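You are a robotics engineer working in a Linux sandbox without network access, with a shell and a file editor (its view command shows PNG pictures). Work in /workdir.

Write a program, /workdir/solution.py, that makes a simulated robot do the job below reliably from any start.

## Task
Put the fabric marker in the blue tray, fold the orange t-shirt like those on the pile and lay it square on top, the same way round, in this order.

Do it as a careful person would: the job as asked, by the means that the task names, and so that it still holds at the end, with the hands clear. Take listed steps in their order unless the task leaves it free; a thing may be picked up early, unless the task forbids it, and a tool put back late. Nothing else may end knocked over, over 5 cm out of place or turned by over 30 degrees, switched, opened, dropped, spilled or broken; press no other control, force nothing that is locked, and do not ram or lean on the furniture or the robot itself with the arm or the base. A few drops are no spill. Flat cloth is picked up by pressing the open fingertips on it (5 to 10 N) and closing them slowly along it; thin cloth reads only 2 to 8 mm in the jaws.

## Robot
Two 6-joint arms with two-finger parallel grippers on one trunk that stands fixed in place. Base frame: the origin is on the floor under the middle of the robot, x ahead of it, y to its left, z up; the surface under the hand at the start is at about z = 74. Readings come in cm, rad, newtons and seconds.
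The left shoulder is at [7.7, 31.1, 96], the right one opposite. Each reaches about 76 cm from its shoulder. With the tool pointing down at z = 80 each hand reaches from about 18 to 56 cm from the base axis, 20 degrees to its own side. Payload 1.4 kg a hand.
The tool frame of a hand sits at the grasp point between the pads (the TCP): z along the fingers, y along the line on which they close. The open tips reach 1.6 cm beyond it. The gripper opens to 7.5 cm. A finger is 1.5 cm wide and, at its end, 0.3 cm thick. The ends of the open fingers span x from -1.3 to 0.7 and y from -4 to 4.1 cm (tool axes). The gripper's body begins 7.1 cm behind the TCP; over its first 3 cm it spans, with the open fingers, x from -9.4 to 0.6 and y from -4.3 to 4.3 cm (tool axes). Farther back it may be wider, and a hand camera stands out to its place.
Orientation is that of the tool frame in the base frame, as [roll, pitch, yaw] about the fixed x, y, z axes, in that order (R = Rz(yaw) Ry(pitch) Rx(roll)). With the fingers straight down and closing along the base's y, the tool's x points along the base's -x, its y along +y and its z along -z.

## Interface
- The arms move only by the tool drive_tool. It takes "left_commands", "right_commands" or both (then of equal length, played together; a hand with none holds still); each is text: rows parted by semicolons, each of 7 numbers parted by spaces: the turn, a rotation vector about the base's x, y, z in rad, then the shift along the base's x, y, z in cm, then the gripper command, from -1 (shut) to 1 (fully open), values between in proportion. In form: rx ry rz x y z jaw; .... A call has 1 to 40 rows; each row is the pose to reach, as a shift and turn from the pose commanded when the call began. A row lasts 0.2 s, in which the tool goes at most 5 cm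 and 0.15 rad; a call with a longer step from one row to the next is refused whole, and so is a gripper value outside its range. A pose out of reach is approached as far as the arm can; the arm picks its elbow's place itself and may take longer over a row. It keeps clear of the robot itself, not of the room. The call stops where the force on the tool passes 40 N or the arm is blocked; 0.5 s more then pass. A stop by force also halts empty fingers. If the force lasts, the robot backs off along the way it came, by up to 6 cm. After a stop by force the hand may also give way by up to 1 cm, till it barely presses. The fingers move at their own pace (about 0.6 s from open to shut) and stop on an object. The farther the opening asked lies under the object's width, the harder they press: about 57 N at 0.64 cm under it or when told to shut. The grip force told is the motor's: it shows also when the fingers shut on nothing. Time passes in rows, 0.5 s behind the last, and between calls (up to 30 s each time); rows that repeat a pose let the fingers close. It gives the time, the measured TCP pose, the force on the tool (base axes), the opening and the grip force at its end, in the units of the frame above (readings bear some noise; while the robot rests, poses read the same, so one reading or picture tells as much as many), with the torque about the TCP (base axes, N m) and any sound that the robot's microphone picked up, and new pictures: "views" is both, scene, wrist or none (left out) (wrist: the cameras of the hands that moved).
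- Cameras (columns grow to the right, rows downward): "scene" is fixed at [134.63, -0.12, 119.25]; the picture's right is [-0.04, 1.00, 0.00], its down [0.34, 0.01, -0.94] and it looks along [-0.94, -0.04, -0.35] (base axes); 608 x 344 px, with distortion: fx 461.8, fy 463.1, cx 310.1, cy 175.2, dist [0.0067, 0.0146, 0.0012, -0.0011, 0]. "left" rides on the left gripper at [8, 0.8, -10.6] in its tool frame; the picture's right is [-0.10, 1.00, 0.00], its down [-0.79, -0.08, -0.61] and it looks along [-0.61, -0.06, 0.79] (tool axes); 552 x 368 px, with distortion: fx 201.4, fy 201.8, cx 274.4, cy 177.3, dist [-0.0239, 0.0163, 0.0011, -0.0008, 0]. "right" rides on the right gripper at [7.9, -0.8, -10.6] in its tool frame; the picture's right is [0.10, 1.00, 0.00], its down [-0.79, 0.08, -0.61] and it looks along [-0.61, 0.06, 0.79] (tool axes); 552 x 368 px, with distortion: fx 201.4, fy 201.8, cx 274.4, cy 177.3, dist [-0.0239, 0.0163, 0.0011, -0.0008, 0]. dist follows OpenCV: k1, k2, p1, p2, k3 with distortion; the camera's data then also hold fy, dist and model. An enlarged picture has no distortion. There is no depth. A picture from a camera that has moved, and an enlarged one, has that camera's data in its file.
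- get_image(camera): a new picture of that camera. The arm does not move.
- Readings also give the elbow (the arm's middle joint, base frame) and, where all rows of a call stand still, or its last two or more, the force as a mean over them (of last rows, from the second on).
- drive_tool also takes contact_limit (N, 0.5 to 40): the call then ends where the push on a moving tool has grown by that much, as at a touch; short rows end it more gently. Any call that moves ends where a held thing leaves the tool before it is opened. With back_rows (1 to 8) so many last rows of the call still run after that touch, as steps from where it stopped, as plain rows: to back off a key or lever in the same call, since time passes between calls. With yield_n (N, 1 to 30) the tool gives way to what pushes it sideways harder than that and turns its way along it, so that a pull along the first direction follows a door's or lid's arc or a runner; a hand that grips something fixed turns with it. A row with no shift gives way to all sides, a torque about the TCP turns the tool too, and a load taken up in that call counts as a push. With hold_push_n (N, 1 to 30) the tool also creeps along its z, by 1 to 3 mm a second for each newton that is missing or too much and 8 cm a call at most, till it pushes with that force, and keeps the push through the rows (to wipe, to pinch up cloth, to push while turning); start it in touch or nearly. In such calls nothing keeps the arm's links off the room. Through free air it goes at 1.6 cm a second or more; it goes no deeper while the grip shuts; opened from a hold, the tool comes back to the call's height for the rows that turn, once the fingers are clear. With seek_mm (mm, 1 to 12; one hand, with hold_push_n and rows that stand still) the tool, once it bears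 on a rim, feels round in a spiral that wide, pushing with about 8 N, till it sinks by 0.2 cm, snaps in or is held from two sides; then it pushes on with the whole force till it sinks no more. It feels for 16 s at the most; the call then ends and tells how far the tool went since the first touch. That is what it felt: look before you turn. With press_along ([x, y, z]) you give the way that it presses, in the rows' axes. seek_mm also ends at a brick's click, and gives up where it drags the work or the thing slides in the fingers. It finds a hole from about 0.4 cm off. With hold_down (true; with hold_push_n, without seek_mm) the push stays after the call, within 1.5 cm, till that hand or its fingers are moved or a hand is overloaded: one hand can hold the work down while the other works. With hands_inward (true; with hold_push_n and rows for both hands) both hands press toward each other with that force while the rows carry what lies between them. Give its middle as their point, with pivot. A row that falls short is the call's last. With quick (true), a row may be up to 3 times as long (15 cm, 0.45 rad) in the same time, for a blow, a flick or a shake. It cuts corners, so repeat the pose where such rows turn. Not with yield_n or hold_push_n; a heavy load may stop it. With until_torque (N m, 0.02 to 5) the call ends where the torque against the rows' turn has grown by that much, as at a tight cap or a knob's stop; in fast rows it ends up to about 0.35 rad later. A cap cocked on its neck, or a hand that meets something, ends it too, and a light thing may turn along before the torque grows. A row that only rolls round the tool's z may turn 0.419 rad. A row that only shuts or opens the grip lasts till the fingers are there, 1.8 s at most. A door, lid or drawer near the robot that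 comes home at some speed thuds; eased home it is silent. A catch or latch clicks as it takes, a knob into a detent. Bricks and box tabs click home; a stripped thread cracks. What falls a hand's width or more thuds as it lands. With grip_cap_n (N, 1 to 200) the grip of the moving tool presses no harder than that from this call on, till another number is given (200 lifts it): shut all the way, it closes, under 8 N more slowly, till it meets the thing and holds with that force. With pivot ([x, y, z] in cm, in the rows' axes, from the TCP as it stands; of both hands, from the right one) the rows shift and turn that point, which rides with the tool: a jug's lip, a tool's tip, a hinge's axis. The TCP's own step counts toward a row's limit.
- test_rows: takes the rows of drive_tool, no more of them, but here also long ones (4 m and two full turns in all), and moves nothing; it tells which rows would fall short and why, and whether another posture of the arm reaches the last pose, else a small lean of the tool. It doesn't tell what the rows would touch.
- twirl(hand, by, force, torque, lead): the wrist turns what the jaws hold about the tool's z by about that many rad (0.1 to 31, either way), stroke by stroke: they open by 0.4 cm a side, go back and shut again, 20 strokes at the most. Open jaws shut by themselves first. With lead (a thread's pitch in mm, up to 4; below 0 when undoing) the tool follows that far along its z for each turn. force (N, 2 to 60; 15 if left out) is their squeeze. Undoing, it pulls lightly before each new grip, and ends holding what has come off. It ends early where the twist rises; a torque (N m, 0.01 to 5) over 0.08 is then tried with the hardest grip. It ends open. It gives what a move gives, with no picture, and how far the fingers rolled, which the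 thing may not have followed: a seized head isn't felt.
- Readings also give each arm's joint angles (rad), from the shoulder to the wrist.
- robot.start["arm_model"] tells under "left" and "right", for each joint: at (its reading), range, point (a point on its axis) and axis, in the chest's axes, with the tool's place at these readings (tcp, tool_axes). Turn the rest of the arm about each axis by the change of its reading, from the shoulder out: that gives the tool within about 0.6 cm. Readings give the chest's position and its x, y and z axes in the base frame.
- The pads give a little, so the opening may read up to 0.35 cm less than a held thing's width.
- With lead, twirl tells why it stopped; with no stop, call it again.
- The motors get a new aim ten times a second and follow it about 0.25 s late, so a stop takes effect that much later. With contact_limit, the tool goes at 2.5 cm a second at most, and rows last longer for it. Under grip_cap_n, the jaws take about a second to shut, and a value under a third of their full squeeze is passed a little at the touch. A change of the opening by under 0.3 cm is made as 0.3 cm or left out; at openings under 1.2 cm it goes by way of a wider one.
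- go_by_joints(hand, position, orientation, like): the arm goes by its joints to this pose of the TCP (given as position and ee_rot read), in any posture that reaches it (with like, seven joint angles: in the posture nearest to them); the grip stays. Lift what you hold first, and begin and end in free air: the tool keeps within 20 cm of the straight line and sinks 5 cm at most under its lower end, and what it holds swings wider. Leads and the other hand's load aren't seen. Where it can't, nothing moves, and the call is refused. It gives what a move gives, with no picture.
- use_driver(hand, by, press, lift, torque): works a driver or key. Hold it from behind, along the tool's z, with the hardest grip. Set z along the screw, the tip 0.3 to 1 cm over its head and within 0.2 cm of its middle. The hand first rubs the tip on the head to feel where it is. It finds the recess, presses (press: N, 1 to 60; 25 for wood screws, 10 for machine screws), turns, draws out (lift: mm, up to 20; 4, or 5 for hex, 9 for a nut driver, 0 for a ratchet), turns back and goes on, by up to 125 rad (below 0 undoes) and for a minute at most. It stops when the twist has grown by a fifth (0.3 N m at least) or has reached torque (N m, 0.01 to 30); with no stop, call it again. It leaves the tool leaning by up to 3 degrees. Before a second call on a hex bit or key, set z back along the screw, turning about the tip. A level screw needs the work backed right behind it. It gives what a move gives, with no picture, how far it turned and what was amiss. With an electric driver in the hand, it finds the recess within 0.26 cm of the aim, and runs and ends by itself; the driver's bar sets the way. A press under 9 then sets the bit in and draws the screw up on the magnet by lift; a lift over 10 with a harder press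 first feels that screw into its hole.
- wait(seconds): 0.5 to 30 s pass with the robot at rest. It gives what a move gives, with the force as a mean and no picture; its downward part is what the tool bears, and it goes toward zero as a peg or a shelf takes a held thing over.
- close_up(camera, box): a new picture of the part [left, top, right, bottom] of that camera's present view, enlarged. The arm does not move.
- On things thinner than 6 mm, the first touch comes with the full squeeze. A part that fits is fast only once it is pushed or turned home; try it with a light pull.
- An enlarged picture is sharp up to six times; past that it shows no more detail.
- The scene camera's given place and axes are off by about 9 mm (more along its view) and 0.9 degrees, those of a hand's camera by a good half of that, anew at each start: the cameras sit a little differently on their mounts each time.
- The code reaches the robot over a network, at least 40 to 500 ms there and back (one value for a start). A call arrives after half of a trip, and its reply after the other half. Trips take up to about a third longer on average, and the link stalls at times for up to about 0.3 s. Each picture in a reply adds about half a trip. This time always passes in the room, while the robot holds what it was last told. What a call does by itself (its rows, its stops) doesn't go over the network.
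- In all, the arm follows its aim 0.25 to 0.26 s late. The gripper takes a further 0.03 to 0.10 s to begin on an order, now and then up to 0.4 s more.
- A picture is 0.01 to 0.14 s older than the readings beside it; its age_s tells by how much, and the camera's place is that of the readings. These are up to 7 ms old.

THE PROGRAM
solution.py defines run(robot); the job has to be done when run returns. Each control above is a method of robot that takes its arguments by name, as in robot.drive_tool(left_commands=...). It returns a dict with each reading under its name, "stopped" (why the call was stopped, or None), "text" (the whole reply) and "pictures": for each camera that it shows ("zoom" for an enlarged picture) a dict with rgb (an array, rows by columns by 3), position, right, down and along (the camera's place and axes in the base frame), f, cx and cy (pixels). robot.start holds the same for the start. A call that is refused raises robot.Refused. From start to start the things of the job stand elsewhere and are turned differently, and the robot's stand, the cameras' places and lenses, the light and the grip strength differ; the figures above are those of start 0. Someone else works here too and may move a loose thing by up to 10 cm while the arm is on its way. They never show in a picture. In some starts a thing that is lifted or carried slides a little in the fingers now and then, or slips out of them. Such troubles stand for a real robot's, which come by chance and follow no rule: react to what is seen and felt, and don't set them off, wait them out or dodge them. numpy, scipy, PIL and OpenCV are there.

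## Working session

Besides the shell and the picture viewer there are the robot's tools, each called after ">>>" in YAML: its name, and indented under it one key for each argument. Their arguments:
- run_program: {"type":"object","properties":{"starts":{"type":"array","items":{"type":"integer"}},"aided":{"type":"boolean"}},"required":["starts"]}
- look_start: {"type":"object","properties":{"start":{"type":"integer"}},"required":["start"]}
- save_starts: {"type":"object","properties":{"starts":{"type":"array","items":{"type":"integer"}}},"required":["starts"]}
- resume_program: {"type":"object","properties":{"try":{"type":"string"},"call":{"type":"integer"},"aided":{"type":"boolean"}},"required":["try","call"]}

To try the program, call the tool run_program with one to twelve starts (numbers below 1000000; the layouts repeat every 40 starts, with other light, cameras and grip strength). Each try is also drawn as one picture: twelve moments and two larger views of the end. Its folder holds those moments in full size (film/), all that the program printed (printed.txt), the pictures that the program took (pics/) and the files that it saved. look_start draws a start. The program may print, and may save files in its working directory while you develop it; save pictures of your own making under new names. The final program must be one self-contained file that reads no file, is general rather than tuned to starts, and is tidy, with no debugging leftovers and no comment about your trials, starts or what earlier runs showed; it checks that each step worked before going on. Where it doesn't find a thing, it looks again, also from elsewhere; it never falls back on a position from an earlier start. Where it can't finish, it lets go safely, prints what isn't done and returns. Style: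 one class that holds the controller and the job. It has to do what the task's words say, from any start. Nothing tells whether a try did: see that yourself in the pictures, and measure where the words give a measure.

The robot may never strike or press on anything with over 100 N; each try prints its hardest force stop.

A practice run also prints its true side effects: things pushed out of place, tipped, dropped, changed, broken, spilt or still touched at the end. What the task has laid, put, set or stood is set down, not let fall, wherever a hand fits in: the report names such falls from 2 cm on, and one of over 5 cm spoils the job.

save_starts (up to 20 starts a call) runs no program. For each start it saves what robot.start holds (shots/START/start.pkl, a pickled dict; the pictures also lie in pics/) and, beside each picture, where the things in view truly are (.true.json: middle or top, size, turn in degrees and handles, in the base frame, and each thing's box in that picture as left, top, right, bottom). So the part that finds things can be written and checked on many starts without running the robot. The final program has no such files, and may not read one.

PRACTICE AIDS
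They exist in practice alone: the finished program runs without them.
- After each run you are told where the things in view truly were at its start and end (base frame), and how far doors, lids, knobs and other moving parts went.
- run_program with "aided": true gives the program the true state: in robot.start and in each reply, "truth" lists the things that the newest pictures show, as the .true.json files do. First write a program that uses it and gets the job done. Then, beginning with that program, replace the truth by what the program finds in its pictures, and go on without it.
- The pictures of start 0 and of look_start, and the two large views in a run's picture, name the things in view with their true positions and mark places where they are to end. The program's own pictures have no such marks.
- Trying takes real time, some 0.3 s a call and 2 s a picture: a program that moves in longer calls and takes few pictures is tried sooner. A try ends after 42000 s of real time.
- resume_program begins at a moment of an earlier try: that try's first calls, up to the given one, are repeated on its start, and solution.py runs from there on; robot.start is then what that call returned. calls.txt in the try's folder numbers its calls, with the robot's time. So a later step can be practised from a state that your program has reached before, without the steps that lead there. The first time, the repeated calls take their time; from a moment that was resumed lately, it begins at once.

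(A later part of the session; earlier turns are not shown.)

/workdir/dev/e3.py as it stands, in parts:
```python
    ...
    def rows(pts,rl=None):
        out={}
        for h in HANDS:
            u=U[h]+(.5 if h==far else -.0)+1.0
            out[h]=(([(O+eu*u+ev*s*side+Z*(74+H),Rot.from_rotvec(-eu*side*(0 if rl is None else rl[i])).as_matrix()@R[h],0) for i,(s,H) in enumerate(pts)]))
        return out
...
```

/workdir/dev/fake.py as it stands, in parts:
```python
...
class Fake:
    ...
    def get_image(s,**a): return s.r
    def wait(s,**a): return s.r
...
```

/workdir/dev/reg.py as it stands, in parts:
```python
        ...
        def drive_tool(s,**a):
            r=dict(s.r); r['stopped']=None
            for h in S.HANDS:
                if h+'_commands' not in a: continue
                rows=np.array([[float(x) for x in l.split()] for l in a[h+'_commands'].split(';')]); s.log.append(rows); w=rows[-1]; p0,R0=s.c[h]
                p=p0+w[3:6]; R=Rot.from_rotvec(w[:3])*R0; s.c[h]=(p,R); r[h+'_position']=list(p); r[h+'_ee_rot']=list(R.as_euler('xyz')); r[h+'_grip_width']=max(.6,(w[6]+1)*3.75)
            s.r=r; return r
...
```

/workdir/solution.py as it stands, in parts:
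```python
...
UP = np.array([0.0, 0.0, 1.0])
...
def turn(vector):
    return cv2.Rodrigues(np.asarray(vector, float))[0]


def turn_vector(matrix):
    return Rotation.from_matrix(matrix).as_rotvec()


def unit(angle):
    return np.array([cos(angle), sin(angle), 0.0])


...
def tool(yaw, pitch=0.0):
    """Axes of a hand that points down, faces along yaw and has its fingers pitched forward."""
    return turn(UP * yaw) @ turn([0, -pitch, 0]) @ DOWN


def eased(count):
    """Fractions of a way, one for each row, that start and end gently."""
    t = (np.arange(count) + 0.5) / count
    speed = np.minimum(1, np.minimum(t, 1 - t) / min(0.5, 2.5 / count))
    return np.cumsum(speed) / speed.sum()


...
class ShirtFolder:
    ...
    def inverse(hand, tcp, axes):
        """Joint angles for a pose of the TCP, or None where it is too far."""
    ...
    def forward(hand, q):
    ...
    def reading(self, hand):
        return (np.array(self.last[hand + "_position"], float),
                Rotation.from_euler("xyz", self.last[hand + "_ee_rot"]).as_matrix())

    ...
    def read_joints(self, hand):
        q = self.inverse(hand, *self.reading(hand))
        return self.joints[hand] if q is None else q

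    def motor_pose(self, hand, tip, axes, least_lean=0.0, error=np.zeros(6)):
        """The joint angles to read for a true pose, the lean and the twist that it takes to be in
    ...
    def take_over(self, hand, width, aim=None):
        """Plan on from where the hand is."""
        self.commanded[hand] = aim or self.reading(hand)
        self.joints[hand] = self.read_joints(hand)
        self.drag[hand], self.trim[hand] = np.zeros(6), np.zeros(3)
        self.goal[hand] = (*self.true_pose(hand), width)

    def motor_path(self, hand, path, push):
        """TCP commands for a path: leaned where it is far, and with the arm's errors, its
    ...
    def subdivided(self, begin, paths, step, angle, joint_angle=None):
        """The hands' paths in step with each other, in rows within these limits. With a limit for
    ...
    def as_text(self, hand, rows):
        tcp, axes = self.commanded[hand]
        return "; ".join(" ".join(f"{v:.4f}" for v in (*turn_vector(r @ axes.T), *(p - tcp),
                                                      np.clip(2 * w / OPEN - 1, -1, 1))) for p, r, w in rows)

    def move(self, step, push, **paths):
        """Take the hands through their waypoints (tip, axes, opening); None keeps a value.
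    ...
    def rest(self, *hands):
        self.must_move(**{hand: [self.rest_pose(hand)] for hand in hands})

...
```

```bash
cd /workdir; cat src/*.py > solution.py; cat runs/040_start203/out.txt | cut -c1-190
```

```text
['stopped', 'text', 'every row is in reach', 'pictures']
rest t=3.40 dq [-0.3 -0.5  0.7 -0.5 -0.0 -0.2] d [-0.0 -0.2 -0.1] F [-1.8 -1.7 -2.3] q [ 33.0   7.0  92.0  82.0   1.0  16.0] 
 t=4.70 dq [-0.3 -0.6  0.7 -0.6  0.1 -0.3] d [ 0.0 -0.1 -0.0] F [-0.8 -1.8 -0.1] q  
hover t=9.30 dq [ 0.2  0.5 -0.2  0.9 -0.3  0.2] d [-0.3  0.3 -0.5] F [ 4.0 -1.1  0.2] q [-22.0  68.0  33.0  56.0  11.0 -24.0] 
 t=10.60 dq [ 0.1  0.4  0.1 -0.0 -0.3  0.3] d [-0.1  0.1 -0.5] F [ 3.1 -1.4  0.7] q  
 t=11.90 dq [ 0.1  0.4  0.6 -0.0 -0.2  0.3] d [-0.2  0.2 -0.7] F [ 3.7 -1.7  0.7] q  
 t=13.10 dq [ 0.1  0.3  0.7 -0.1 -0.2  0.3] d [-0.3  0.2 -0.7] F [ 3.7 -1.2 -1.4] q  
 t=14.40 dq [ 0.1  0.3  0.7 -0.1 -0.2  0.3] d [-0.3  0.2 -0.7] F [ 3.2 -1.3  1.0] q  
 t=15.70 dq [ 0.1  0.3  0.8 -0.2 -0.2  0.3] d [-0.3  0.2 -0.7] F [ 1.8 -0.4  0.0] q  
 t=16.90 dq [ 0.1  0.3  0.8 -0.2 -0.2  0.3] d [-0.3  0.2 -0.7] F [ 2.3 -1.4 -0.2] q  
 t=18.20 dq [ 0.1  0.2  0.9 -0.2 -0.2  0.3] d [-0.3  0.2 -0.7] F [ 2.8 -2.0  0.2] q  
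 t=19.50 dq [ 0.1  0.2  0.9 -0.2 -0.2  0.3] d [-0.3  0.2 -0.7] F [ 3.5 -0.4 -0.5] q  
 t=20.80 dq [ 0.1  0.2  1.0 -0.2 -0.2  0.3] d [-0.3  0.2 -0.7] F [ 3.5 -0.6 -0.2] q  
 t=22.00 dq [ 0.1  0.2  1.0 -0.2 -0.2  0.3] d [-0.3  0.2 -0.7] F [ 3.4 -0.3  0.4] q  
low t=23.60 dq [ 0.1 -1.1  1.5 -0.0 -0.2  0.3] d [-0.3  0.2  0.2] F [-4.8  2.4 -0.9] q [-23.0  65.0  42.0  48.0  11.0 -24.0] 
 t=24.90 dq [ 0.1 -1.3  1.3 -0.4 -0.2  0.2] d [-0.0  0.1  0.6] F [-4.9  1.4  0.1] q  
 t=26.10 dq [ 0.1 -1.3  1.2 -0.3 -0.2  0.2] d [-0.0  0.1  0.6] F [-4.0  1.7 -0.2] q  
 t=27.30 dq [ 0.1 -1.2  1.1 -0.3 -0.2  0.2] d [-0.0  0.1  0.6] F [-3.8  2.0 -1.2] q  
 t=28.60 dq [ 0.1 -1.2  1.0 -0.2 -0.2  0.2] d [-0.0  0.1  0.6] F [-3.0  1.6  0.1] q  
top1.0 t=32.40 dq [-0.2  0.9  0.4 -1.5  0.4  0.2] d [ 0.7 -0.2 -0.7] F [ 1.5 -0.5  0.2] q [-10.0  32.0  38.0  78.0  15.0 -48.0] 
 t=33.60 dq [-0.2  0.7  0.8 -0.9  0.4  0.3] d [ 0.4 -0.1 -0.8] F [-0.5  0.6 -1.2] q  
 t=34.90 dq [-0.2  0.8  0.6 -0.8  0.4  0.2] d [ 0.4 -0.1 -0.8] F [-2.2  1.1 -2.6] q  
 t=36.10 dq [-0.2  0.7  0.8 -1.0  0.3  0.3] d [ 0.4 -0.1 -0.8] F [-1.4  0.6 -1.5] q  
knee t=39.40 dq [ 0.3 -0.8  0.1 -0.6 -0.5  0.2] d [ 0.2  0.1  1.0] F [-4.7  2.9 -0.9] q [-22.0  56.0  35.0  46.0  18.0 -60.0] 
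 t=40.70 dq [ 0.3 -0.8 -0.1 -0.6 -0.4  0.2] d [ 0.3  0.1  1.1] F [-2.8  2.0  0.0] q  
 t=42.00 dq [ 0.3 -0.8 -0.0 -0.7 -0.4  0.2] d [ 0.3  0.1  1.1] F [-1.9  2.4 -0.1] q  
 t=43.30 dq [ 0.3 -0.8 -0.0 -0.7 -0.4  0.2] d [ 0.3  0.1  1.1] F [-2.4  1.2 -0.2] q  
 t=44.50 dq [ 0.3 -0.8 -0.1 -0.7 -0.4  0.2] d [ 0.3  0.1  1.1] F [-2.8  1.7 -0.5] q  
 t=45.80 dq [ 0.3 -0.8 -0.1 -0.7 -0.4  0.2] d [ 0.3  0.1  1.0] F [-1.2  1.0 -0.8] q  
end t=49.30 dq [-0.3  0.7  0.9  0.0  0.3 -0.2] d [-0.7 -0.1 -1.0] F [ 1.7 -0.4 -0.5] q [ -6.0  38.0  97.0  21.0   2.0 -49.0] 
 t=50.50 dq [-0.3  0.7  1.6  0.0  0.4 -0.2] d [-1.2  0.0 -1.4] F [ 0.1  0.3  0.1] q  
 t=51.80 dq [-0.3  0.6  1.7 -0.2  0.4 -0.2] d [-1.1  0.0 -1.3] F [-0.7  0.2 -0.8] q  
 t=53.00 dq [-0.3  0.8  1.3  0.1  0.4 -0.3] d [-1.1 -0.0 -1.3] F [-1.0  0.6 -0.6] q  
 t=54.30 dq [-0.3  0.7  1.0  0.0  0.5 -0.3] d [-0.8 -0.0 -1.1] F [-0.5 -0.1 -0.5] q  
 t=55.50 dq [-0.3  0.7  0.9  0.1  0.5 -0.3] d [-0.8 -0.0 -1.0] F [ 0.0 -0.1 -1.3] q  
low t=58.40 dq [ 0.4 -0.1  0.2  1.0 -0.5 -0.5] d [-0.4  0.4 -0.2] F [-1.5  1.0  0.1] q [-22.0  67.0  39.0  50.0  11.0 -24.0] 
 t=59.70 dq [ 0.3 -0.2  0.0 -0.0 -0.4 -0.6] d [ 0.1  0.1  0.2] F [ 2.3 -0.4 -0.2] q  
 t=60.90 dq [ 0.3 -0.4  0.3 -0.2 -0.5 -0.5] d [ 0.1  0.1  0.2] F [ 2.4 -0.6  0.0] q  
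 t=62.20 dq [ 0.3 -0.4  0.4 -0.3 -0.5 -0.5] d [ 0.1  0.1  0.2] F [ 2.3 -0.9 -0.3] q  
 t=63.50 dq [ 0.3 -0.1 -0.2  0.2 -0.4 -0.6] d [ 0.1  0.1  0.2] F [ 2.2  0.0  0.0] q  
top1.8 t=69.30 dq [-0.3 -0.7  0.8 -1.1  0.5  0.1] d [ 0.1 -0.1  0.4] F [-2.1  0.3 -2.5] q [-10.0  30.0  39.0  78.0  15.0 -48.0] 
 t=70.60 dq [-0.3 -0.5  0.4 -0.7  0.5  0.0] d [ 0.1 -0.1  0.4] F [-3.2  0.2 -3.4] q  
 t=71.90 dq [-0.3 -0.5  0.3 -0.6  0.5  0.1] d [ 0.1 -0.1  0.4] F [-2.8  1.1 -2.8] q  
 t=73.10 dq [-0.3 -0.4  0.1 -0.6  0.5  0.1] d [ 0.1 -0.1  0.4] F [-2.8 -0.2 -2.5] q  
knee t=78.60 dq [ 0.3 -0.6 -0.1 -0.4 -0.3  0.3] d [ 0.2  0.2  0.8] F [-4.5  2.9 -2.1] q [-22.0  56.0  35.0  47.0  18.0 -60.0] 
 t=79.90 dq [ 0.3 -0.5 -0.3 -0.3 -0.3  0.3] d [ 0.2  0.2  0.8] F [-1.7  0.7 -0.5] q  
 t=81.10 dq [ 0.3 -0.5 -0.3 -0.3 -0.3  0.3] d [ 0.2  0.2  0.8] F [-1.5  1.2  0.0] q  
 t=82.40 dq [ 0.3 -0.5 -0.3 -0.3 -0.3  0.3] d [ 0.2  0.2  0.8] F [-2.0  1.4 -0.8] q  
 t=83.60 dq [ 0.3 -0.5 -0.2 -0.3 -0.3  0.3] d [ 0.2  0.2  0.8] F [-2.7 -0.1 -0.2] q  
 t=84.90 dq [ 0.3 -0.5 -0.2 -0.3 -0.3  0.3] d [ 0.2  0.2  0.8] F [-2.3  1.2  0.1] q  
end t=90.80 dq [ 0.0  0.0  0.0  0.0  0.0  0.0] d [ 0.0  0.0  0.0] F [-0.3 -0.4 -1.2] q [ -6.0  36.0 100.0  21.0   3.0 -49.0] stopped in row 23 (left hand): the arm was blocked; the commanded
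 t=92.20 dq [ 0.1  0.1 -0.8  0.0 -0.1  0.0] d [ 0.5  0.0  0.4] F [-1.4  0.8 -0.2] q  
 t=93.50 dq [ 0.1  0.0 -0.9 -0.0 -0.0 -0.1] d [ 0.6 -0.0  0.4] F [-1.6  0.6 -0.2] q  
 t=94.70 dq [ 0.1  0.1 -1.0  0.0 -0.0 -0.1] d [ 0.6 -0.0  0.4] F [-1.2  0.4 -0.2] q  
 t=96.00 dq [ 0.1  0.1 -1.1  0.1 -0.0 -0.1] d [ 0.6 -0.0  0.5] F [-0.9  0.1 -0.3] q  
 t=97.30 dq [ 0.0  0.1 -1.1  0.0  0.0 -0.1] d [ 0.7 -0.0  0.5] F [-1.0  0.1 -0.3] q  
low t=100.40 dq [ 0.9  3.8 -7.5  3.2 -1.4  0.4] d [ 1.0  0.2 -0.0] F [ 4.8 -2.6  0.3] q [-22.0  71.0  32.0  53.0  10.0 -23.0] 
 t=101.70 dq [ 0.9  5.2 -8.2  3.5 -1.5  0.4] d [ 0.8  0.3 -1.0] F [ 5.0 -2.3 -0.9] q  
 t=102.90 dq [ 0.9  4.9 -7.6  3.2 -1.5  0.4] d [ 0.8  0.3 -1.0] F [ 4.2 -2.0 -0.6] q  
 t=104.20 dq [ 0.9  5.0 -7.4  3.3 -1.5  0.4] d [ 0.6  0.4 -1.2] F [ 4.8 -1.2  0.0] q  
 t=105.60 dq [ 0.9  5.0 -7.5  3.4 -1.5  0.4] d [ 0.6  0.4 -1.2] F [ 4.0 -2.3 -0.9] q  
```

```bash
cd /workdir; for s in 95 210; do echo == $s; grep -A2 "^[a-z]" runs/040_start$s/out.txt | grep -v "^--" | cut -c1-190; done; cat runs/040_start203/calls.txt | grep drive
```

```text
== 95
rest t=3.20 dq [-0.2 -0.4  0.5 -0.6  0.4  0.4] d [ 0.0  0.1 -0.0] F [-1.0 -1.0 -0.9] q [ 33.0   7.0  92.0  82.0   0.0  15.0] 
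 t=4.60 dq [-0.2 -0.4  0.5 -0.6  0.4  0.4] d [ 0.0  0.1 -0.0] F [-1.6 -0.9 -0.1] q  
hover t=9.40 dq [ 0.1 -0.2 -1.5  0.5 -0.3  0.1] d [ 0.4 -0.2  1.0] F [ 1.6  0.3  1.6] q [-23.0  67.0  32.0  56.0  11.0 -24.0] 
 t=10.90 dq [ 0.1 -0.0 -1.7  0.9 -0.3  0.0] d [ 0.3 -0.1  0.8] F [ 1.0  0.5  0.9] q  
 t=12.30 dq [ 0.1 -0.1 -1.5  0.7 -0.3  0.1] d [ 0.3 -0.1  0.8] F [ 1.6 -0.3  0.6] q  
low t=25.50 dq [ 0.0 -0.8  1.7 -0.2 -0.2 -0.0] d [-0.4  0.1 -0.1] F [-3.7  1.4  0.4] q [-23.0  66.0  42.0  48.0  11.0 -24.0] 
 t=27.10 dq [ 0.0 -0.9  1.8 -0.4 -0.1 -0.0] d [-0.4  0.1 -0.0] F [-4.1  1.2  0.1] q  
 t=28.50 dq [ 0.0 -0.8  1.6 -0.3 -0.1 -0.0] d [-0.4  0.1 -0.0] F [-2.5  1.5  0.4] q  
top1.0 t=35.30 dq [ 0.0  0.7  1.3 -0.2  0.4  0.2] d [ 0.1  0.1 -1.2] F [ 1.0 -0.1 -0.4] q [ -9.0  32.0  39.0  79.0  15.0 -48.0] 
 t=36.80 dq [ 0.1  0.7  1.3 -0.2  0.4  0.2] d [ 0.1  0.2 -1.2] F [ 1.1 -0.9 -1.6] q  
 t=38.20 dq [ 0.1  0.6  1.5 -0.4  0.3  0.3] d [ 0.1  0.2 -1.2] F [-0.6 -0.3 -1.0] q  
knee t=43.20 dq [ 0.3 -0.8  0.6  0.5 -0.5  0.0] d [-0.2  0.3  0.3] F [-0.2  0.3  0.3] q [-22.0  56.0  35.0  48.0  18.0 -61.0] 
 t=44.60 dq [ 0.3 -1.1  1.2 -0.4 -0.6  0.0] d [-0.1  0.2  0.4] F [-0.8  0.5  0.3] q  
 t=46.00 dq [ 0.3 -1.1  1.3 -0.4 -0.5  0.0] d [-0.1  0.2  0.4] F [ 0.4  0.1  0.8] q  
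end t=53.80 dq [-0.3  1.2 -1.0  1.0  0.5 -0.4] d [-0.1 -0.1 -0.6] F [ 1.6 -0.4  0.0] q [ -6.0  38.0  95.0  22.0   3.0 -49.0] 
 t=55.20 dq [-0.3  1.2 -0.9  0.9  0.5 -0.4] d [-0.1 -0.1 -0.6] F [ 1.6 -0.5  0.0] q  
 t=56.70 dq [-0.3  1.2 -0.8  0.9  0.6 -0.4] d [-0.1 -0.1 -0.7] F [ 2.0 -0.7 -0.3] q  
low t=64.00 dq [ 0.4  0.0 -1.7  0.6 -0.7 -0.3] d [ 0.5 -0.1  0.9] F [-0.3  0.1  0.3] q [-22.0  67.0  38.0  50.0  11.0 -24.0] 
 t=65.40 dq [ 0.3 -0.1 -1.8  0.5 -0.6 -0.3] d [ 0.6 -0.1  1.0] F [ 1.3 -0.4  0.2] q  
 t=66.80 dq [ 0.3 -0.1 -1.7  0.4 -0.6 -0.3] d [ 0.6 -0.1  0.9] F [ 1.8  0.3  0.8] q  
top1.8 t=75.70 dq [-0.4  1.0 -0.4  0.7  0.4  0.1] d [ 0.0 -0.2 -0.7] F [-0.3 -0.6 -0.5] q [-10.0  32.0  37.0  80.0  15.0 -48.0] 
 t=77.10 dq [-0.4  1.0 -0.4  0.7  0.4  0.1] d [ 0.0 -0.2 -0.7] F [-0.5 -0.1 -0.7] q  
 t=78.60 dq [-0.4  1.0 -0.5  0.7  0.4  0.1] d [ 0.0 -0.2 -0.7] F [-0.1  0.6 -0.2] q  
knee t=85.70 dq [ 0.4  0.4 -0.6  0.6 -0.6  0.3] d [ 0.0  0.3 -0.2] F [-2.8  1.2 -0.1] q [-22.0  57.0  34.0  48.0  18.0 -60.0] 
 t=87.10 dq [ 0.4  0.4 -0.7  0.7 -0.5  0.3] d [ 0.0  0.2 -0.2] F [-2.7  1.0 -0.8] q  
 t=88.50 dq [ 0.3  0.4 -0.8  0.7 -0.5  0.3] d [ 0.0  0.2 -0.1] F [-2.2  1.4 -1.3] q  
end t=98.40 dq [-0.5  1.3  1.2  1.0  0.8 -0.5] d [-1.4 -0.0 -1.7] F [-1.2  0.0 -1.8] q [ -6.0  38.0  97.0  22.0   3.0 -49.0] 
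 t=99.80 dq [-0.4  1.3  0.5  1.0  0.8 -0.5] d [-1.1  0.0 -1.5] F [-0.6  0.2 -1.1] q  
 t=101.20 dq [-0.3  1.3  0.5  1.0  0.7 -0.4] d [-1.0  0.0 -1.4] F [-0.6 -0.5 -0.9] q  
low t=108.50 dq [ 0.3 -0.5 -1.2 -0.1 -0.3 -0.5] d [ 0.7 -0.1  1.2] F [-2.9  1.8  0.5] q [-22.0  67.0  38.0  49.0  11.0 -24.0] 
 t=110.00 dq [ 0.2 -0.7 -1.2 -0.3 -0.3 -0.5] d [ 0.8 -0.2  1.4] F [ 0.8 -0.2  0.8] q  
 t=111.30 dq [ 0.2 -0.8 -0.9 -0.5 -0.3 -0.6] d [ 0.8 -0.2  1.4] F [ 0.3 -0.7 -0.4] q  
== 210
rest t=3.50 dq [ 0.1 -0.6  0.7  0.5 -0.1  0.5] d [-0.5 -0.2  0.1] F [-1.1 -0.3 -0.2] q [ 32.0   7.0  92.0  82.0   1.0  16.0] 
 t=4.60 dq [ 0.1 -0.6  0.7  0.5 -0.1  0.5] d [-0.5 -0.2  0.1] F [-0.9  0.1 -0.4] q  
hover t=9.10 dq [ 0.0 -1.1  1.0 -0.3 -0.2 -0.0] d [-0.1 -0.0  0.5] F [-0.3  0.5 -0.2] q [-23.0  66.0  34.0  55.0  11.0 -24.0] 
 t=10.30 dq [ 0.0 -1.1  1.1 -0.3 -0.2  0.0] d [-0.1 -0.0  0.5] F [ 0.8 -0.5  1.4] q  
 t=11.40 dq [ 0.0 -1.1  1.1 -0.3 -0.2  0.0] d [-0.1 -0.0  0.5] F [-0.1 -0.2  0.3] q  
low t=22.00 dq [ 0.0  0.4  0.1  0.7 -0.2  0.1] d [-0.4  0.1 -0.5] F [ 0.4 -0.6  0.0] q [-23.0  67.0  41.0  49.0  11.0 -24.0] 
 t=23.10 dq [ 0.0  0.4 -0.1  0.8 -0.2  0.1] d [-0.4  0.1 -0.5] F [ 0.4 -0.3  0.2] q  
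 t=24.30 dq [ 0.0  0.4 -0.1  0.8 -0.2  0.1] d [-0.4  0.1 -0.5] F [ 0.6 -1.0  0.9] q  
top1.0 t=30.10 dq [-0.3  0.6  0.3  0.2  0.5  0.3] d [ 0.0 -0.1 -0.6] F [ 1.8 -1.0  2.1] q [-10.0  32.0  38.0  80.0  15.0 -48.0] 
 t=31.20 dq [-0.3  0.6  0.3  0.2  0.5  0.3] d [ 0.0 -0.1 -0.6] F [ 2.6 -0.4  1.2] q  
 t=32.40 dq [-0.3  0.6  0.4  0.1  0.5  0.3] d [ 0.0 -0.0 -0.6] F [ 2.3  0.4  0.8] q  
knee t=36.90 dq [ 0.5  1.1 -0.6  0.7 -0.4  0.4] d [ 0.0  0.4 -1.0] F [ 5.6 -2.0  0.9] q [-22.0  58.0  34.0  48.0  18.0 -60.0] 
 t=38.00 dq [ 0.4  1.4 -1.0  0.9 -0.3  0.3] d [ 0.1  0.4 -1.1] F [ 3.1 -0.6  1.2] q  
 t=39.10 dq [ 0.4  1.4 -1.0  0.9 -0.3  0.3] d [ 0.0  0.4 -1.1] F [ 2.5 -0.3  1.1] q  
end t=46.00 dq [-0.2  1.2 -0.8  0.9  0.5 -0.3] d [-0.1  0.0 -0.7] F [ 2.7 -0.6 -0.3] q [ -6.0  38.0  96.0  22.0   3.0 -49.0] 
 t=47.10 dq [-0.2  1.1 -0.8  0.9  0.5 -0.3] d [-0.1  0.0 -0.6] F [ 1.2 -0.2 -0.8] q  
 t=48.30 dq [-0.1  1.1 -0.8  0.9  0.5 -0.3] d [-0.2  0.0 -0.6] F [ 1.6  0.3 -0.8] q  
low t=54.40 dq [ 0.4 -1.3  1.5 -1.1 -0.4 -0.6] d [ 0.2  0.1  0.6] F [-2.7  1.6 -0.6] q [-22.0  66.0  41.0  48.0  11.0 -24.0] 
 t=55.50 dq [ 0.3 -1.3  1.5 -1.1 -0.4 -0.6] d [ 0.2  0.1  0.6] F [-2.4  1.5 -0.7] q  
 t=56.60 dq [ 0.3 -1.3  1.4 -1.0 -0.4 -0.6] d [ 0.2  0.1  0.6] F [-2.9  1.0 -0.3] q  
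top1.8 t=64.80 dq [-0.2  0.9 -0.4  0.8  0.4  0.2] d [-0.0 -0.0 -0.6] F [ 2.7 -1.5  1.8] q [-10.0  32.0  38.0  80.0  15.0 -48.0] 
 t=65.90 dq [-0.2  1.0 -0.6  0.9  0.5  0.2] d [-0.0 -0.0 -0.7] F [ 2.6 -0.6  1.7] q  
 t=67.00 dq [-0.2  1.0 -0.6  0.9  0.5  0.2] d [-0.0 -0.0 -0.7] F [ 2.5 -1.0  1.4] q  
knee t=73.50 dq [ 0.4  0.6  0.8  0.0 -0.5  0.3] d [-0.1  0.3 -1.2] F [ 4.3 -1.1  0.9] q [-22.0  57.0  36.0  47.0  18.0 -60.0] 
 t=74.70 dq [ 0.4  0.7  0.6  0.1 -0.5  0.3] d [-0.1  0.3 -1.2] F [ 2.8 -0.1  1.2] q  
 t=75.80 dq [ 0.4  0.5  0.9 -0.1 -0.5  0.3] d [-0.1  0.3 -1.2] F [ 2.5 -0.6  0.6] q  
end t=84.70 dq [-0.3  1.1 -0.8  1.1  0.6 -0.1] d [-0.2 -0.1 -0.6] F [ 1.2 -1.3  0.5] q [ -6.0  38.0  96.0  22.0   3.0 -49.0] 
 t=85.80 dq [-0.3  1.1 -0.7  1.1  0.6 -0.1] d [-0.3 -0.1 -0.7] F [ 1.7 -0.4 -0.3] q  
 t=87.00 dq [-0.3  1.1 -0.7  1.1  0.6 -0.1] d [-0.3 -0.1 -0.6] F [ 1.4  0.1 -1.3] q  
low t=93.10 dq [ 0.4 -0.7  0.1 -0.4 -0.4 -0.5] d [ 0.4  0.1  0.6] F [-4.8  1.1 -0.7] q [-22.0  67.0  39.0  49.0  11.0 -24.0] 
 t=94.20 dq [ 0.4 -0.7  0.1 -0.4 -0.5 -0.5] d [ 0.4  0.1  0.6] F [-2.7  0.7 -0.1] q  
 t=95.40 dq [ 0.4 -0.6 -0.0 -0.3 -0.5 -0.5] d [ 0.4  0.1  0.6] F [-2.8  1.8 -0.5] q  
2 3.4 s drive_tool
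4 9.3 s drive_tool
15 23.6 s drive_tool
20 32.4 s drive_tool
24 39.4 s drive_tool
30 49.3 s drive_tool
36 58.4 s drive_tool
41 69.3 s drive_tool
45 78.6 s drive_tool
51 90.8 s drive_tool
57 100.4 s drive_tool
62 107.7 s drive_tool
63 112.4 s drive_tool
64 113.5 s drive_tool
```

```bash
cd /workdir; cat > dev/d_sway.py <<'EOF'

np.set_printoptions(precision=1,suppress=True,linewidth=220,sign=' ',floatmode='fixed')
def run(robot):
    j=ShirtFolder(robot); out=open('out.txt','w',buffering=1)
    def log(tag,r=None):
        if r: j.last=r
        c=j.inverse('left',*j.commanded['left']); m=j.read_joints('left')
        print(tag.ljust(12),'t=%.2f'%j.last['t'],'dq',np.degrees(m-c),'d',j.reading('left')[0]-j.commanded['left'][0],'F',np.array(j.last['left_force']),str(j.last['stopped'] or '')[:60],file=out)
    j.rest('left','right')
    r=robot.get_image(camera='right'); print([k for k in r.keys()],file=out); has='left_position' in r
    P,A,half,spacing=j.FOLD_PLACE+UP*6,j.FOLD_ANGLE,7.5,39.
    def pose(middle,angle,raised=1.0,laid=0.0):
        along=unit(angle)
        return (middle+along*(spacing+1.7*raised)/2,turn(-along*.3*laid)@tool(angle,.47*(1-raised)+.34*raised),0.)
    op=lambda s,h:P+unit(A+pi/2)*s+UP*h
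    hang=33.5; knee=np.array([-12.,2*half+.6-3]); top=np.array([knee[0]+1.15*(hang-knee[1]),hang-4]); end=np.array([half-.7,1.3])
    def smooth(n): t=(np.arange(n)+1)/n; return t**3*(10-15*t+6*t*t)
    for name,ts in [('e13',eased(13)),('e23',eased(23)),('e9',eased(9)),('e17',eased(17)),('e32',eased(32)),('s16',smooth(16)),('s24',smooth(24))]*2:
        j.move(4.0,0.,left=[pose(op(*top),A)]); log('top')
        j.move(4.4,0.,left=[pose(op(*(top+(knee-top)*t)),A) for t in ts]); log('knee '+name)
        j.move(4.4,0.,left=[pose(op(*(knee+(end-knee)*t+4.25*t*(1-t))),A,1.,t) for t in ts]); log('end '+name)
        if has and (abs(j.last['left_force'][2])>2.5 or j.last['stopped']):
            for _ in range(5): log('',robot.get_image(camera='right'))
    j.move(4.0,0.0,left=[(j.goal['left'][0]+UP*15,None,None)]); j.rest('left')
EOF
cat src/*.py dev/d_sway.py > solution.py
```

```text
(no output)
```

>>> run_program:
  starts: [203,95]

```text
start 203: the program crashed; ended at 76 s after 19 calls; force stops 0; side effects: none; picture: runs/041_start203/film.png
truly, at the start (base frame, cm): fabric marker middle [37.6, 32.4, 74.8], turned 11.0 degrees; blue tray top [60.4, -40.7, 74.4], turned -66.0 degrees; orange t-shirt middle [42.8, 1.0, 74.2], its own corners (two of the hem, then the upper outer ends) [[18.5, 16.0, 74.2], [20.9, -17.2, 74.2], [56.0, -23.3, 74.3], [52.5, 27.0, 74.3]], the middle of its top edge [63.1, 2.5, 74.2], 100% lying open; folded orange t-shirt middle [30.8, -32.2, 79.2], turned -92.0 degrees; folded orange t-shirt middle [30.7, -32.3, 77.1], turned -91.0 degrees; folded orange t-shirt middle [31.2, -33.1, 75.0], turned -93.0 degrees
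truly, at the end (base frame, cm): fabric marker middle [37.6, 32.4, 74.8], turned 11.0 degrees; blue tray top [60.4, -40.7, 74.4], turned -66.0 degrees; orange t-shirt middle [42.8, 1.0, 74.2], its own corners (two of the hem, then the upper outer ends) [[18.5, 16.0, 74.2], [20.9, -17.2, 74.2], [56.0, -23.3, 74.3], [52.5, 27.0, 74.3]], the middle of its top edge [63.1, 2.5, 74.2], 100% lying open; folded orange t-shirt middle [30.8, -32.2, 79.2], turned -92.0 degrees; folded orange t-shirt middle [30.7, -32.3, 77.1], turned -91.0 degrees; folded orange t-shirt middle [31.2, -33.1, 75.0], turned -93.0 degrees; blue tray middle [60.4, -40.7, 75.5], turned -66.0 degrees
Traceback (most recent call last):
  File "solution.py", line 1419, in run
    j.move(4.4,0.,left=[pose(op(*(top+(knee-top)*t)),A) for t in ts]); log('knee '+name)
                                                                       ~~~^^^^^^^^^^^^^^
  File "solution.py", line 1407, in log
    print(tag.ljust(12),'t=%.2f'%j.last['t'],'dq',np.degrees(m-c),'d',j.reading('left')[0]-j.commanded['left'][0],'F',np.array(j.last['left_force']),str(j.last['stopped'] or '')[:60],file=out)
                                                             ~^~
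TypeError: unsupported operand type(s) for -: 'float' and 'NoneType'

start 95: the program ran to its end; ended at 195 s after 46 calls; force stops 0; side effects: none; picture: runs/041_start95/film.png
truly, at the start (base frame, cm): fabric marker middle [40.8, 28.8, 74.8], turned 2.0 degrees; blue tray top [59.4, -40.0, 74.4], turned -115.0 degrees; orange t-shirt middle [42.8, 1.0, 74.2], its own corners (two of the hem, then the upper outer ends) [[18.5, 16.0, 74.2], [20.9, -17.2, 74.2], [56.0, -23.3, 74.3], [52.5, 27.0, 74.3]], the middle of its top edge [63.1, 2.5, 74.2], 100% lying open; folded orange t-shirt middle [31.3, -31.3, 79.2], turned -85.0 degrees; folded orange t-shirt middle [31.4, -30.9, 77.1], turned -84.0 degrees; folded orange t-shirt middle [32.1, -31.6, 75.0], turned -86.0 degrees
truly, at the end (base frame, cm): fabric marker middle [40.8, 28.8, 74.8], turned 2.0 degrees; blue tray top [59.4, -40.0, 74.4], turned -115.0 degrees; orange t-shirt middle [42.8, 1.0, 74.2], its own corners (two of the hem, then the upper outer ends) [[18.5, 16.0, 74.2], [20.9, -17.2, 74.2], [56.0, -23.3, 74.3], [52.5, 27.0, 74.3]], the middle of its top edge [63.1, 2.5, 74.2], 100% lying open; folded orange t-shirt middle [31.3, -31.3, 79.2], turned -85.0 degrees; folded orange t-shirt middle [31.4, -30.9, 77.1], turned -84.0 degrees; folded orange t-shirt middle [32.1, -31.6, 75.0], turned -86.0 degrees; blue tray middle [59.4, -40.0, 75.5], turned -115.0 degrees
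```

```bash
cd /workdir; cat src/*.py > solution.py; for s in 203 95; do echo == $s; grep -v "^top" runs/041_start$s/out.txt | cut -c1-170; done
```

```text
== 203
['stopped', 'text', 'taken', 'pictures']
knee e13     t=10.00 dq [ 0.3  0.9 -1.1  2.1 -0.6  0.4] d [-0.4  0.4 -0.7] F [-2.1  1.0  0.1] 
end e13      t=14.00 dq [ 0.0  0.0  0.0  0.0  0.0  0.0] d [ 0.0  0.0  0.0] F [-1.1  0.0  0.0] stopped in row 13 (left hand): the arm was blocked; the comm
knee e23     t=23.10 dq [ 0.0  0.0  0.0  0.0  0.0  0.0] d [ 0.0  0.0  0.0] F [-1.1 -0.1  0.9] stopped in row 23 (left hand): the arm was blocked; the comm
end e23      t=30.80 dq [ 0.0  0.0  0.0  0.0  0.0  0.0] d [ 0.0  0.0  0.0] F [-1.8  0.4 -0.9] stopped in row 32 (left hand): the arm was blocked; the comm
knee e9      t=35.80 dq [-10.9  22.1  -2.1 -31.7   1.8 -10.9] d [ 0.7  0.2  0.4] F [ 1.0 -0.2 -0.4] 
end e9       t=40.30 dq [ 0.0 -1.8  0.9 -1.8  0.2 -0.2] d [ 0.6 -0.0  1.2] F [-2.9 -0.5  0.3] 
knee e17     t=47.90 dq [ 0.6  2.3 -5.4  1.7 -0.3  1.3] d [ 0.8  0.4  0.6] F [ 3.6 -0.7  0.0] 
end e17      t=52.60 dq [ 0.0  0.0  0.0  0.0  0.0  0.0] d [ 0.0  0.0  0.0] F [-0.3  0.2 -0.6] stopped in row 17 (left hand): the arm was blocked; the comm
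knee e32     t=58.60 dq [  0.5   6.6 -12.0   6.4  -0.3   0.8] d [ 0.4  0.3 -0.4] F [ 0.8 -0.1  0.1] 
end e32      t=68.10 dq [ 0.0  0.0  0.0  0.0  0.0  0.0] d [ 0.0  0.0  0.0] F [-1.3  0.9 -0.8] stopped in row 40 (left hand): the arm was blocked; the comm
== 95
['stopped', 'text', 'taken', 'pictures']
knee e13     t=10.30 dq [ 0.2 -0.7  1.0 -0.0 -0.2  0.4] d [-0.2  0.3  0.1] F [-2.9  1.4 -0.8] 
end e13      t=14.00 dq [-0.3  1.2  0.4  0.9  0.7 -0.5] d [-0.8  0.0 -1.3] F [ 1.6 -0.6 -0.4] 
knee e23     t=22.90 dq [ 0.5  1.3 -2.6  1.6 -0.4  0.4] d [ 0.2  0.4 -0.0] F [ 4.1 -1.8  0.7] 
end e23      t=28.90 dq [-0.3  1.3  1.1  1.1  0.6 -0.3] d [-1.4  0.0 -1.7] F [-1.5  0.8 -1.3] 
knee e9      t=36.00 dq [ 0.3 -0.6 -0.6  0.7 -0.3  0.3] d [ 0.0  0.2  0.9] F [ 2.3 -0.1  0.2] 
end e9       t=39.20 dq [-0.5 -1.0  1.3 -0.4  0.8 -0.8] d [-0.4 -0.2  0.2] F [-2.8 -0.7 -0.5] 
knee e17     t=46.90 dq [ 0.2 -1.2  1.4 -0.9 -0.4  0.1] d [ 0.0  0.1  0.5] F [-0.9  0.7 -0.7] 
end e17      t=51.50 dq [-0.5  1.2 -0.4  0.4  0.8 -0.4] d [-0.2 -0.1 -0.8] F [ 2.9  0.2 -0.7] 
knee e32     t=62.20 dq [ 0.1 -0.2  0.2  0.7 -0.2  0.1] d [-0.3  0.1 -0.1] F [-3.0  0.4 -0.6] 
end e32      t=69.70 dq [-0.4  0.9 -0.6  0.8  0.8 -0.4] d [-0.2 -0.1 -0.6] F [ 1.4  0.1 -1.0] 
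knee s16     t=77.00 dq [ 0.2  0.5 -1.8  1.5 -0.4  0.1] d [-0.1  0.1  0.3] F [ 2.7 -1.3  1.8] 
end s16      t=81.20 dq [-0.3  1.1  1.4  0.7  0.5 -0.3] d [-1.4  0.0 -1.7] F [-1.4 -0.2 -0.5] 
knee s24     t=90.50 dq [ 0.3 -0.6 -0.2 -0.3 -0.4  0.5] d [ 0.2  0.1  0.9] F [-1.0  0.0 -0.7] 
end s24      t=96.30 dq [-0.3  1.2 -0.7  0.5  0.7 -0.5] d [-0.0 -0.1 -0.7] F [ 1.8 -1.0 -0.7] 
knee e13     t=103.20 dq [ 0.4  1.2 -2.6  2.7 -0.4  0.4] d [-0.2  0.5 -0.2] F [ 0.2 -0.3  0.6] 
end e13      t=106.80 dq [-0.4  1.1  1.3  0.6  0.9 -0.4] d [-1.3  0.0 -1.6] F [ 1.4  0.1 -0.3] 
knee e23     t=115.80 dq [ 0.4 -0.7  1.1 -0.4 -0.2  0.4] d [ 0.0  0.4  0.1] F [ 3.4 -1.5  0.3] 
end e23      t=121.60 dq [-0.3  1.1  1.5  0.7  0.6 -0.5] d [-1.5  0.1 -1.7] F [-1.5 -0.1 -0.6] 
knee e9      t=128.50 dq [ 0.3 -1.2 -0.0  1.0 -0.4  0.3] d [-0.2  0.3  1.0] F [-3.1  0.9 -1.8] 
end e9       t=131.70 dq [-0.2 -0.9  1.9 -1.3  0.3 -0.3] d [-0.4 -0.1 -0.1] F [-1.6 -0.8  0.5] 
knee e17     t=139.30 dq [ 0.3  1.9 -3.2  2.5 -0.4  0.2] d [-0.0  0.3 -0.4] F [-1.8  1.3 -0.6] 
end e17      t=143.80 dq [-0.3  0.9  1.2  1.0  0.8 -0.3] d [-1.4  0.1 -1.5] F [-1.4  0.0 -0.6] 
knee e32     t=154.70 dq [ 0.3 -0.2  0.0  0.2 -0.3  0.2] d [-0.0  0.3  0.1] F [ 4.5 -2.1  0.5] 
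end e32      t=162.30 dq [-0.4  1.1 -1.1  1.6  0.8 -0.5] d [-0.2 -0.1 -0.5] F [ 1.5 -1.6 -0.2] 
knee s16     t=169.70 dq [ 0.3  0.5 -2.0  1.6 -0.5  0.3] d [-0.0  0.2  0.5] F [ 2.1 -1.8  1.3] 
end s16      t=173.90 dq [-0.3  1.0  1.5  1.0  0.6 -0.2] d [-1.6  0.1 -1.7] F [-1.3  1.0 -0.8] 
knee s24     t=182.90 dq [ 0.3 -0.3 -1.0  0.1 -0.3  0.2] d [ 0.3  0.2  1.0] F [ 0.1  0.2  0.8] 
end s24      t=188.80 dq [-0.4  1.2 -0.8  1.5  0.6 -0.4] d [-0.4 -0.1 -0.7] F [ 2.1 -0.4 -0.1] 
```

```bash
cd /workdir; cat > dev/d_sway.py <<'EOF'

np.set_printoptions(precision=1,suppress=True,linewidth=220,sign=' ',floatmode='fixed')
def run(robot):
    j=ShirtFolder(robot); out=open('out.txt','w',buffering=1); seen=[]
    def log(tag,c,r=None):
        if r: j.last=r
        m=np.delete(np.array(j.last['left_joint angles']),2); p,R=j.reading('left')
        print(tag.ljust(12),'t=%.2f'%j.last['t'],'q',np.degrees(m),'d',p-c[0],'a',np.degrees(turn_vector(R@c[1].T)),'F',np.array(j.last['left_force']),str(j.last['stopped'] or '')[:60],file=out)
        if j.last['stopped'] and not seen: seen.append(1); print(j.last['text'],file=out)
    j.rest('left','right')
    P,A,half,spacing=j.FOLD_PLACE+UP*6,j.FOLD_ANGLE,7.5,39.
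    def pose(middle,angle,raised=1.0,laid=0.0):
        along=unit(angle)
        return (middle+along*(spacing+1.7*raised)/2,turn(-along*.3*laid)@tool(angle,.47*(1-raised)+.34*raised),0.)
    op=lambda s,h:P+unit(A+pi/2)*s+UP*h
    knee=np.array([-12.,2*half+.6-5]); end=np.array([half-.7,1.3])
    def sync(tip,axes):
        q=j.motor_pose('left',tip,axes)[0]; p,R=j.forward('left',q)
        j.last=robot.go_by_joints(hand='left',position=p.tolist(),orientation=Rotation.from_matrix(R).as_euler('xyz').tolist())
        j.take_over('left',0.,(p,R)); log('sync',(p,R)); j.last=robot.wait(seconds=2.0)
    def play(tag,path,hold):
        cmds=j.motor_path('left',path,0.); rows=j.subdivided({'left':(*j.commanded['left'],0.)},{'left':cmds},4.95,.149)['left']; rows+=rows[-1:]*hold
        log(tag+' %d'%len(rows),rows[-1],robot.drive_tool(left_commands=j.as_text('left',rows))); return rows[-1]
    ts=eased(13); path=[pose(op(*(knee+(end-knee)*t+4.25*t*(1-t))),A,1.,t) for t in ts]
    for hold in (0,1,2,3,4,5,7):
        sync(*pose(op(*knee),A)[:2]); c=play('hold%d'%hold,path,hold)
        if hold in(0,3):
            for _ in range(3): log('',c,robot.wait(seconds=.5))
    for n in (3,5,7,9,11):
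        sync(*pose(op(*knee),A)[:2]); play('part',path[:n],0)
EOF
cat src/*.py dev/d_sway.py > solution.py
```

```text
(no output)
```

>>> run_program:
  starts: [203,210]

```text
start 203: the program ran to its end; ended at 105 s after 43 calls; force stops 0; side effects: none; picture: runs/042_start203/film.png
truly, at the start (base frame, cm): fabric marker middle [37.6, 32.4, 74.8], turned 11.0 degrees; blue tray top [60.4, -40.7, 74.4], turned -66.0 degrees; orange t-shirt middle [42.8, 1.0, 74.2], its own corners (two of the hem, then the upper outer ends) [[18.5, 16.0, 74.2], [20.9, -17.2, 74.2], [56.0, -23.3, 74.3], [52.5, 27.0, 74.3]], the middle of its top edge [63.1, 2.5, 74.2], 100% lying open; folded orange t-shirt middle [30.8, -32.2, 79.2], turned -92.0 degrees; folded orange t-shirt middle [30.7, -32.3, 77.1], turned -91.0 degrees; folded orange t-shirt middle [31.2, -33.1, 75.0], turned -93.0 degrees
truly, at the end (base frame, cm): fabric marker middle [37.6, 32.4, 74.8], turned 11.0 degrees; blue tray top [60.4, -40.7, 74.4], turned -66.0 degrees; orange t-shirt middle [42.8, 1.0, 74.2], its own corners (two of the hem, then the upper outer ends) [[18.5, 16.0, 74.2], [20.9, -17.2, 74.2], [56.0, -23.3, 74.3], [52.5, 27.0, 74.3]], the middle of its top edge [63.1, 2.5, 74.2], 100% lying open; folded orange t-shirt middle [30.8, -32.2, 79.2], turned -92.0 degrees; folded orange t-shirt middle [30.7, -32.3, 77.1], turned -91.0 degrees; folded orange t-shirt middle [31.2, -33.1, 75.0], turned -93.0 degrees; blue tray middle [60.4, -40.7, 75.5], turned -66.0 degrees

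start 210: the program ran to its end; ended at 98 s after 43 calls; force stops 0; side effects: none; picture: runs/042_start210/film.png
truly, at the start (base frame, cm): fabric marker middle [48.8, 39.6, 74.8], turned 10.0 degrees; blue tray top [57.0, -36.5, 74.4], turned -124.0 degrees; orange t-shirt middle [42.8, 1.0, 74.2], its own corners (two of the hem, then the upper outer ends) [[18.5, 16.0, 74.2], [20.9, -17.2, 74.2], [56.0, -23.3, 74.3], [52.5, 27.0, 74.3]], the middle of its top edge [63.1, 2.5, 74.2], 100% lying open; folded orange t-shirt middle [30.6, -34.4, 79.2], turned -95.0 degrees; folded orange t-shirt middle [30.5, -34.7, 77.1], turned -94.0 degrees; folded orange t-shirt middle [31.0, -35.5, 75.0], turned -97.0 degrees
truly, at the end (base frame, cm): fabric marker middle [48.8, 39.6, 74.8], turned 10.0 degrees; blue tray top [57.0, -36.5, 74.4], turned -124.0 degrees; orange t-shirt middle [42.8, 1.0, 74.2], its own corners (two of the hem, then the upper outer ends) [[18.5, 16.0, 74.2], [20.9, -17.2, 74.2], [56.0, -23.3, 74.3], [52.5, 27.0, 74.3]], the middle of its top edge [63.1, 2.5, 74.2], 100% lying open; folded orange t-shirt middle [30.6, -34.4, 79.2], turned -95.0 degrees; folded orange t-shirt middle [30.5, -34.7, 77.1], turned -94.0 degrees; folded orange t-shirt middle [31.0, -35.5, 75.0], turned -97.0 degrees; blue tray middle [57.0, -36.5, 75.5], turned -124.0 degrees
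```

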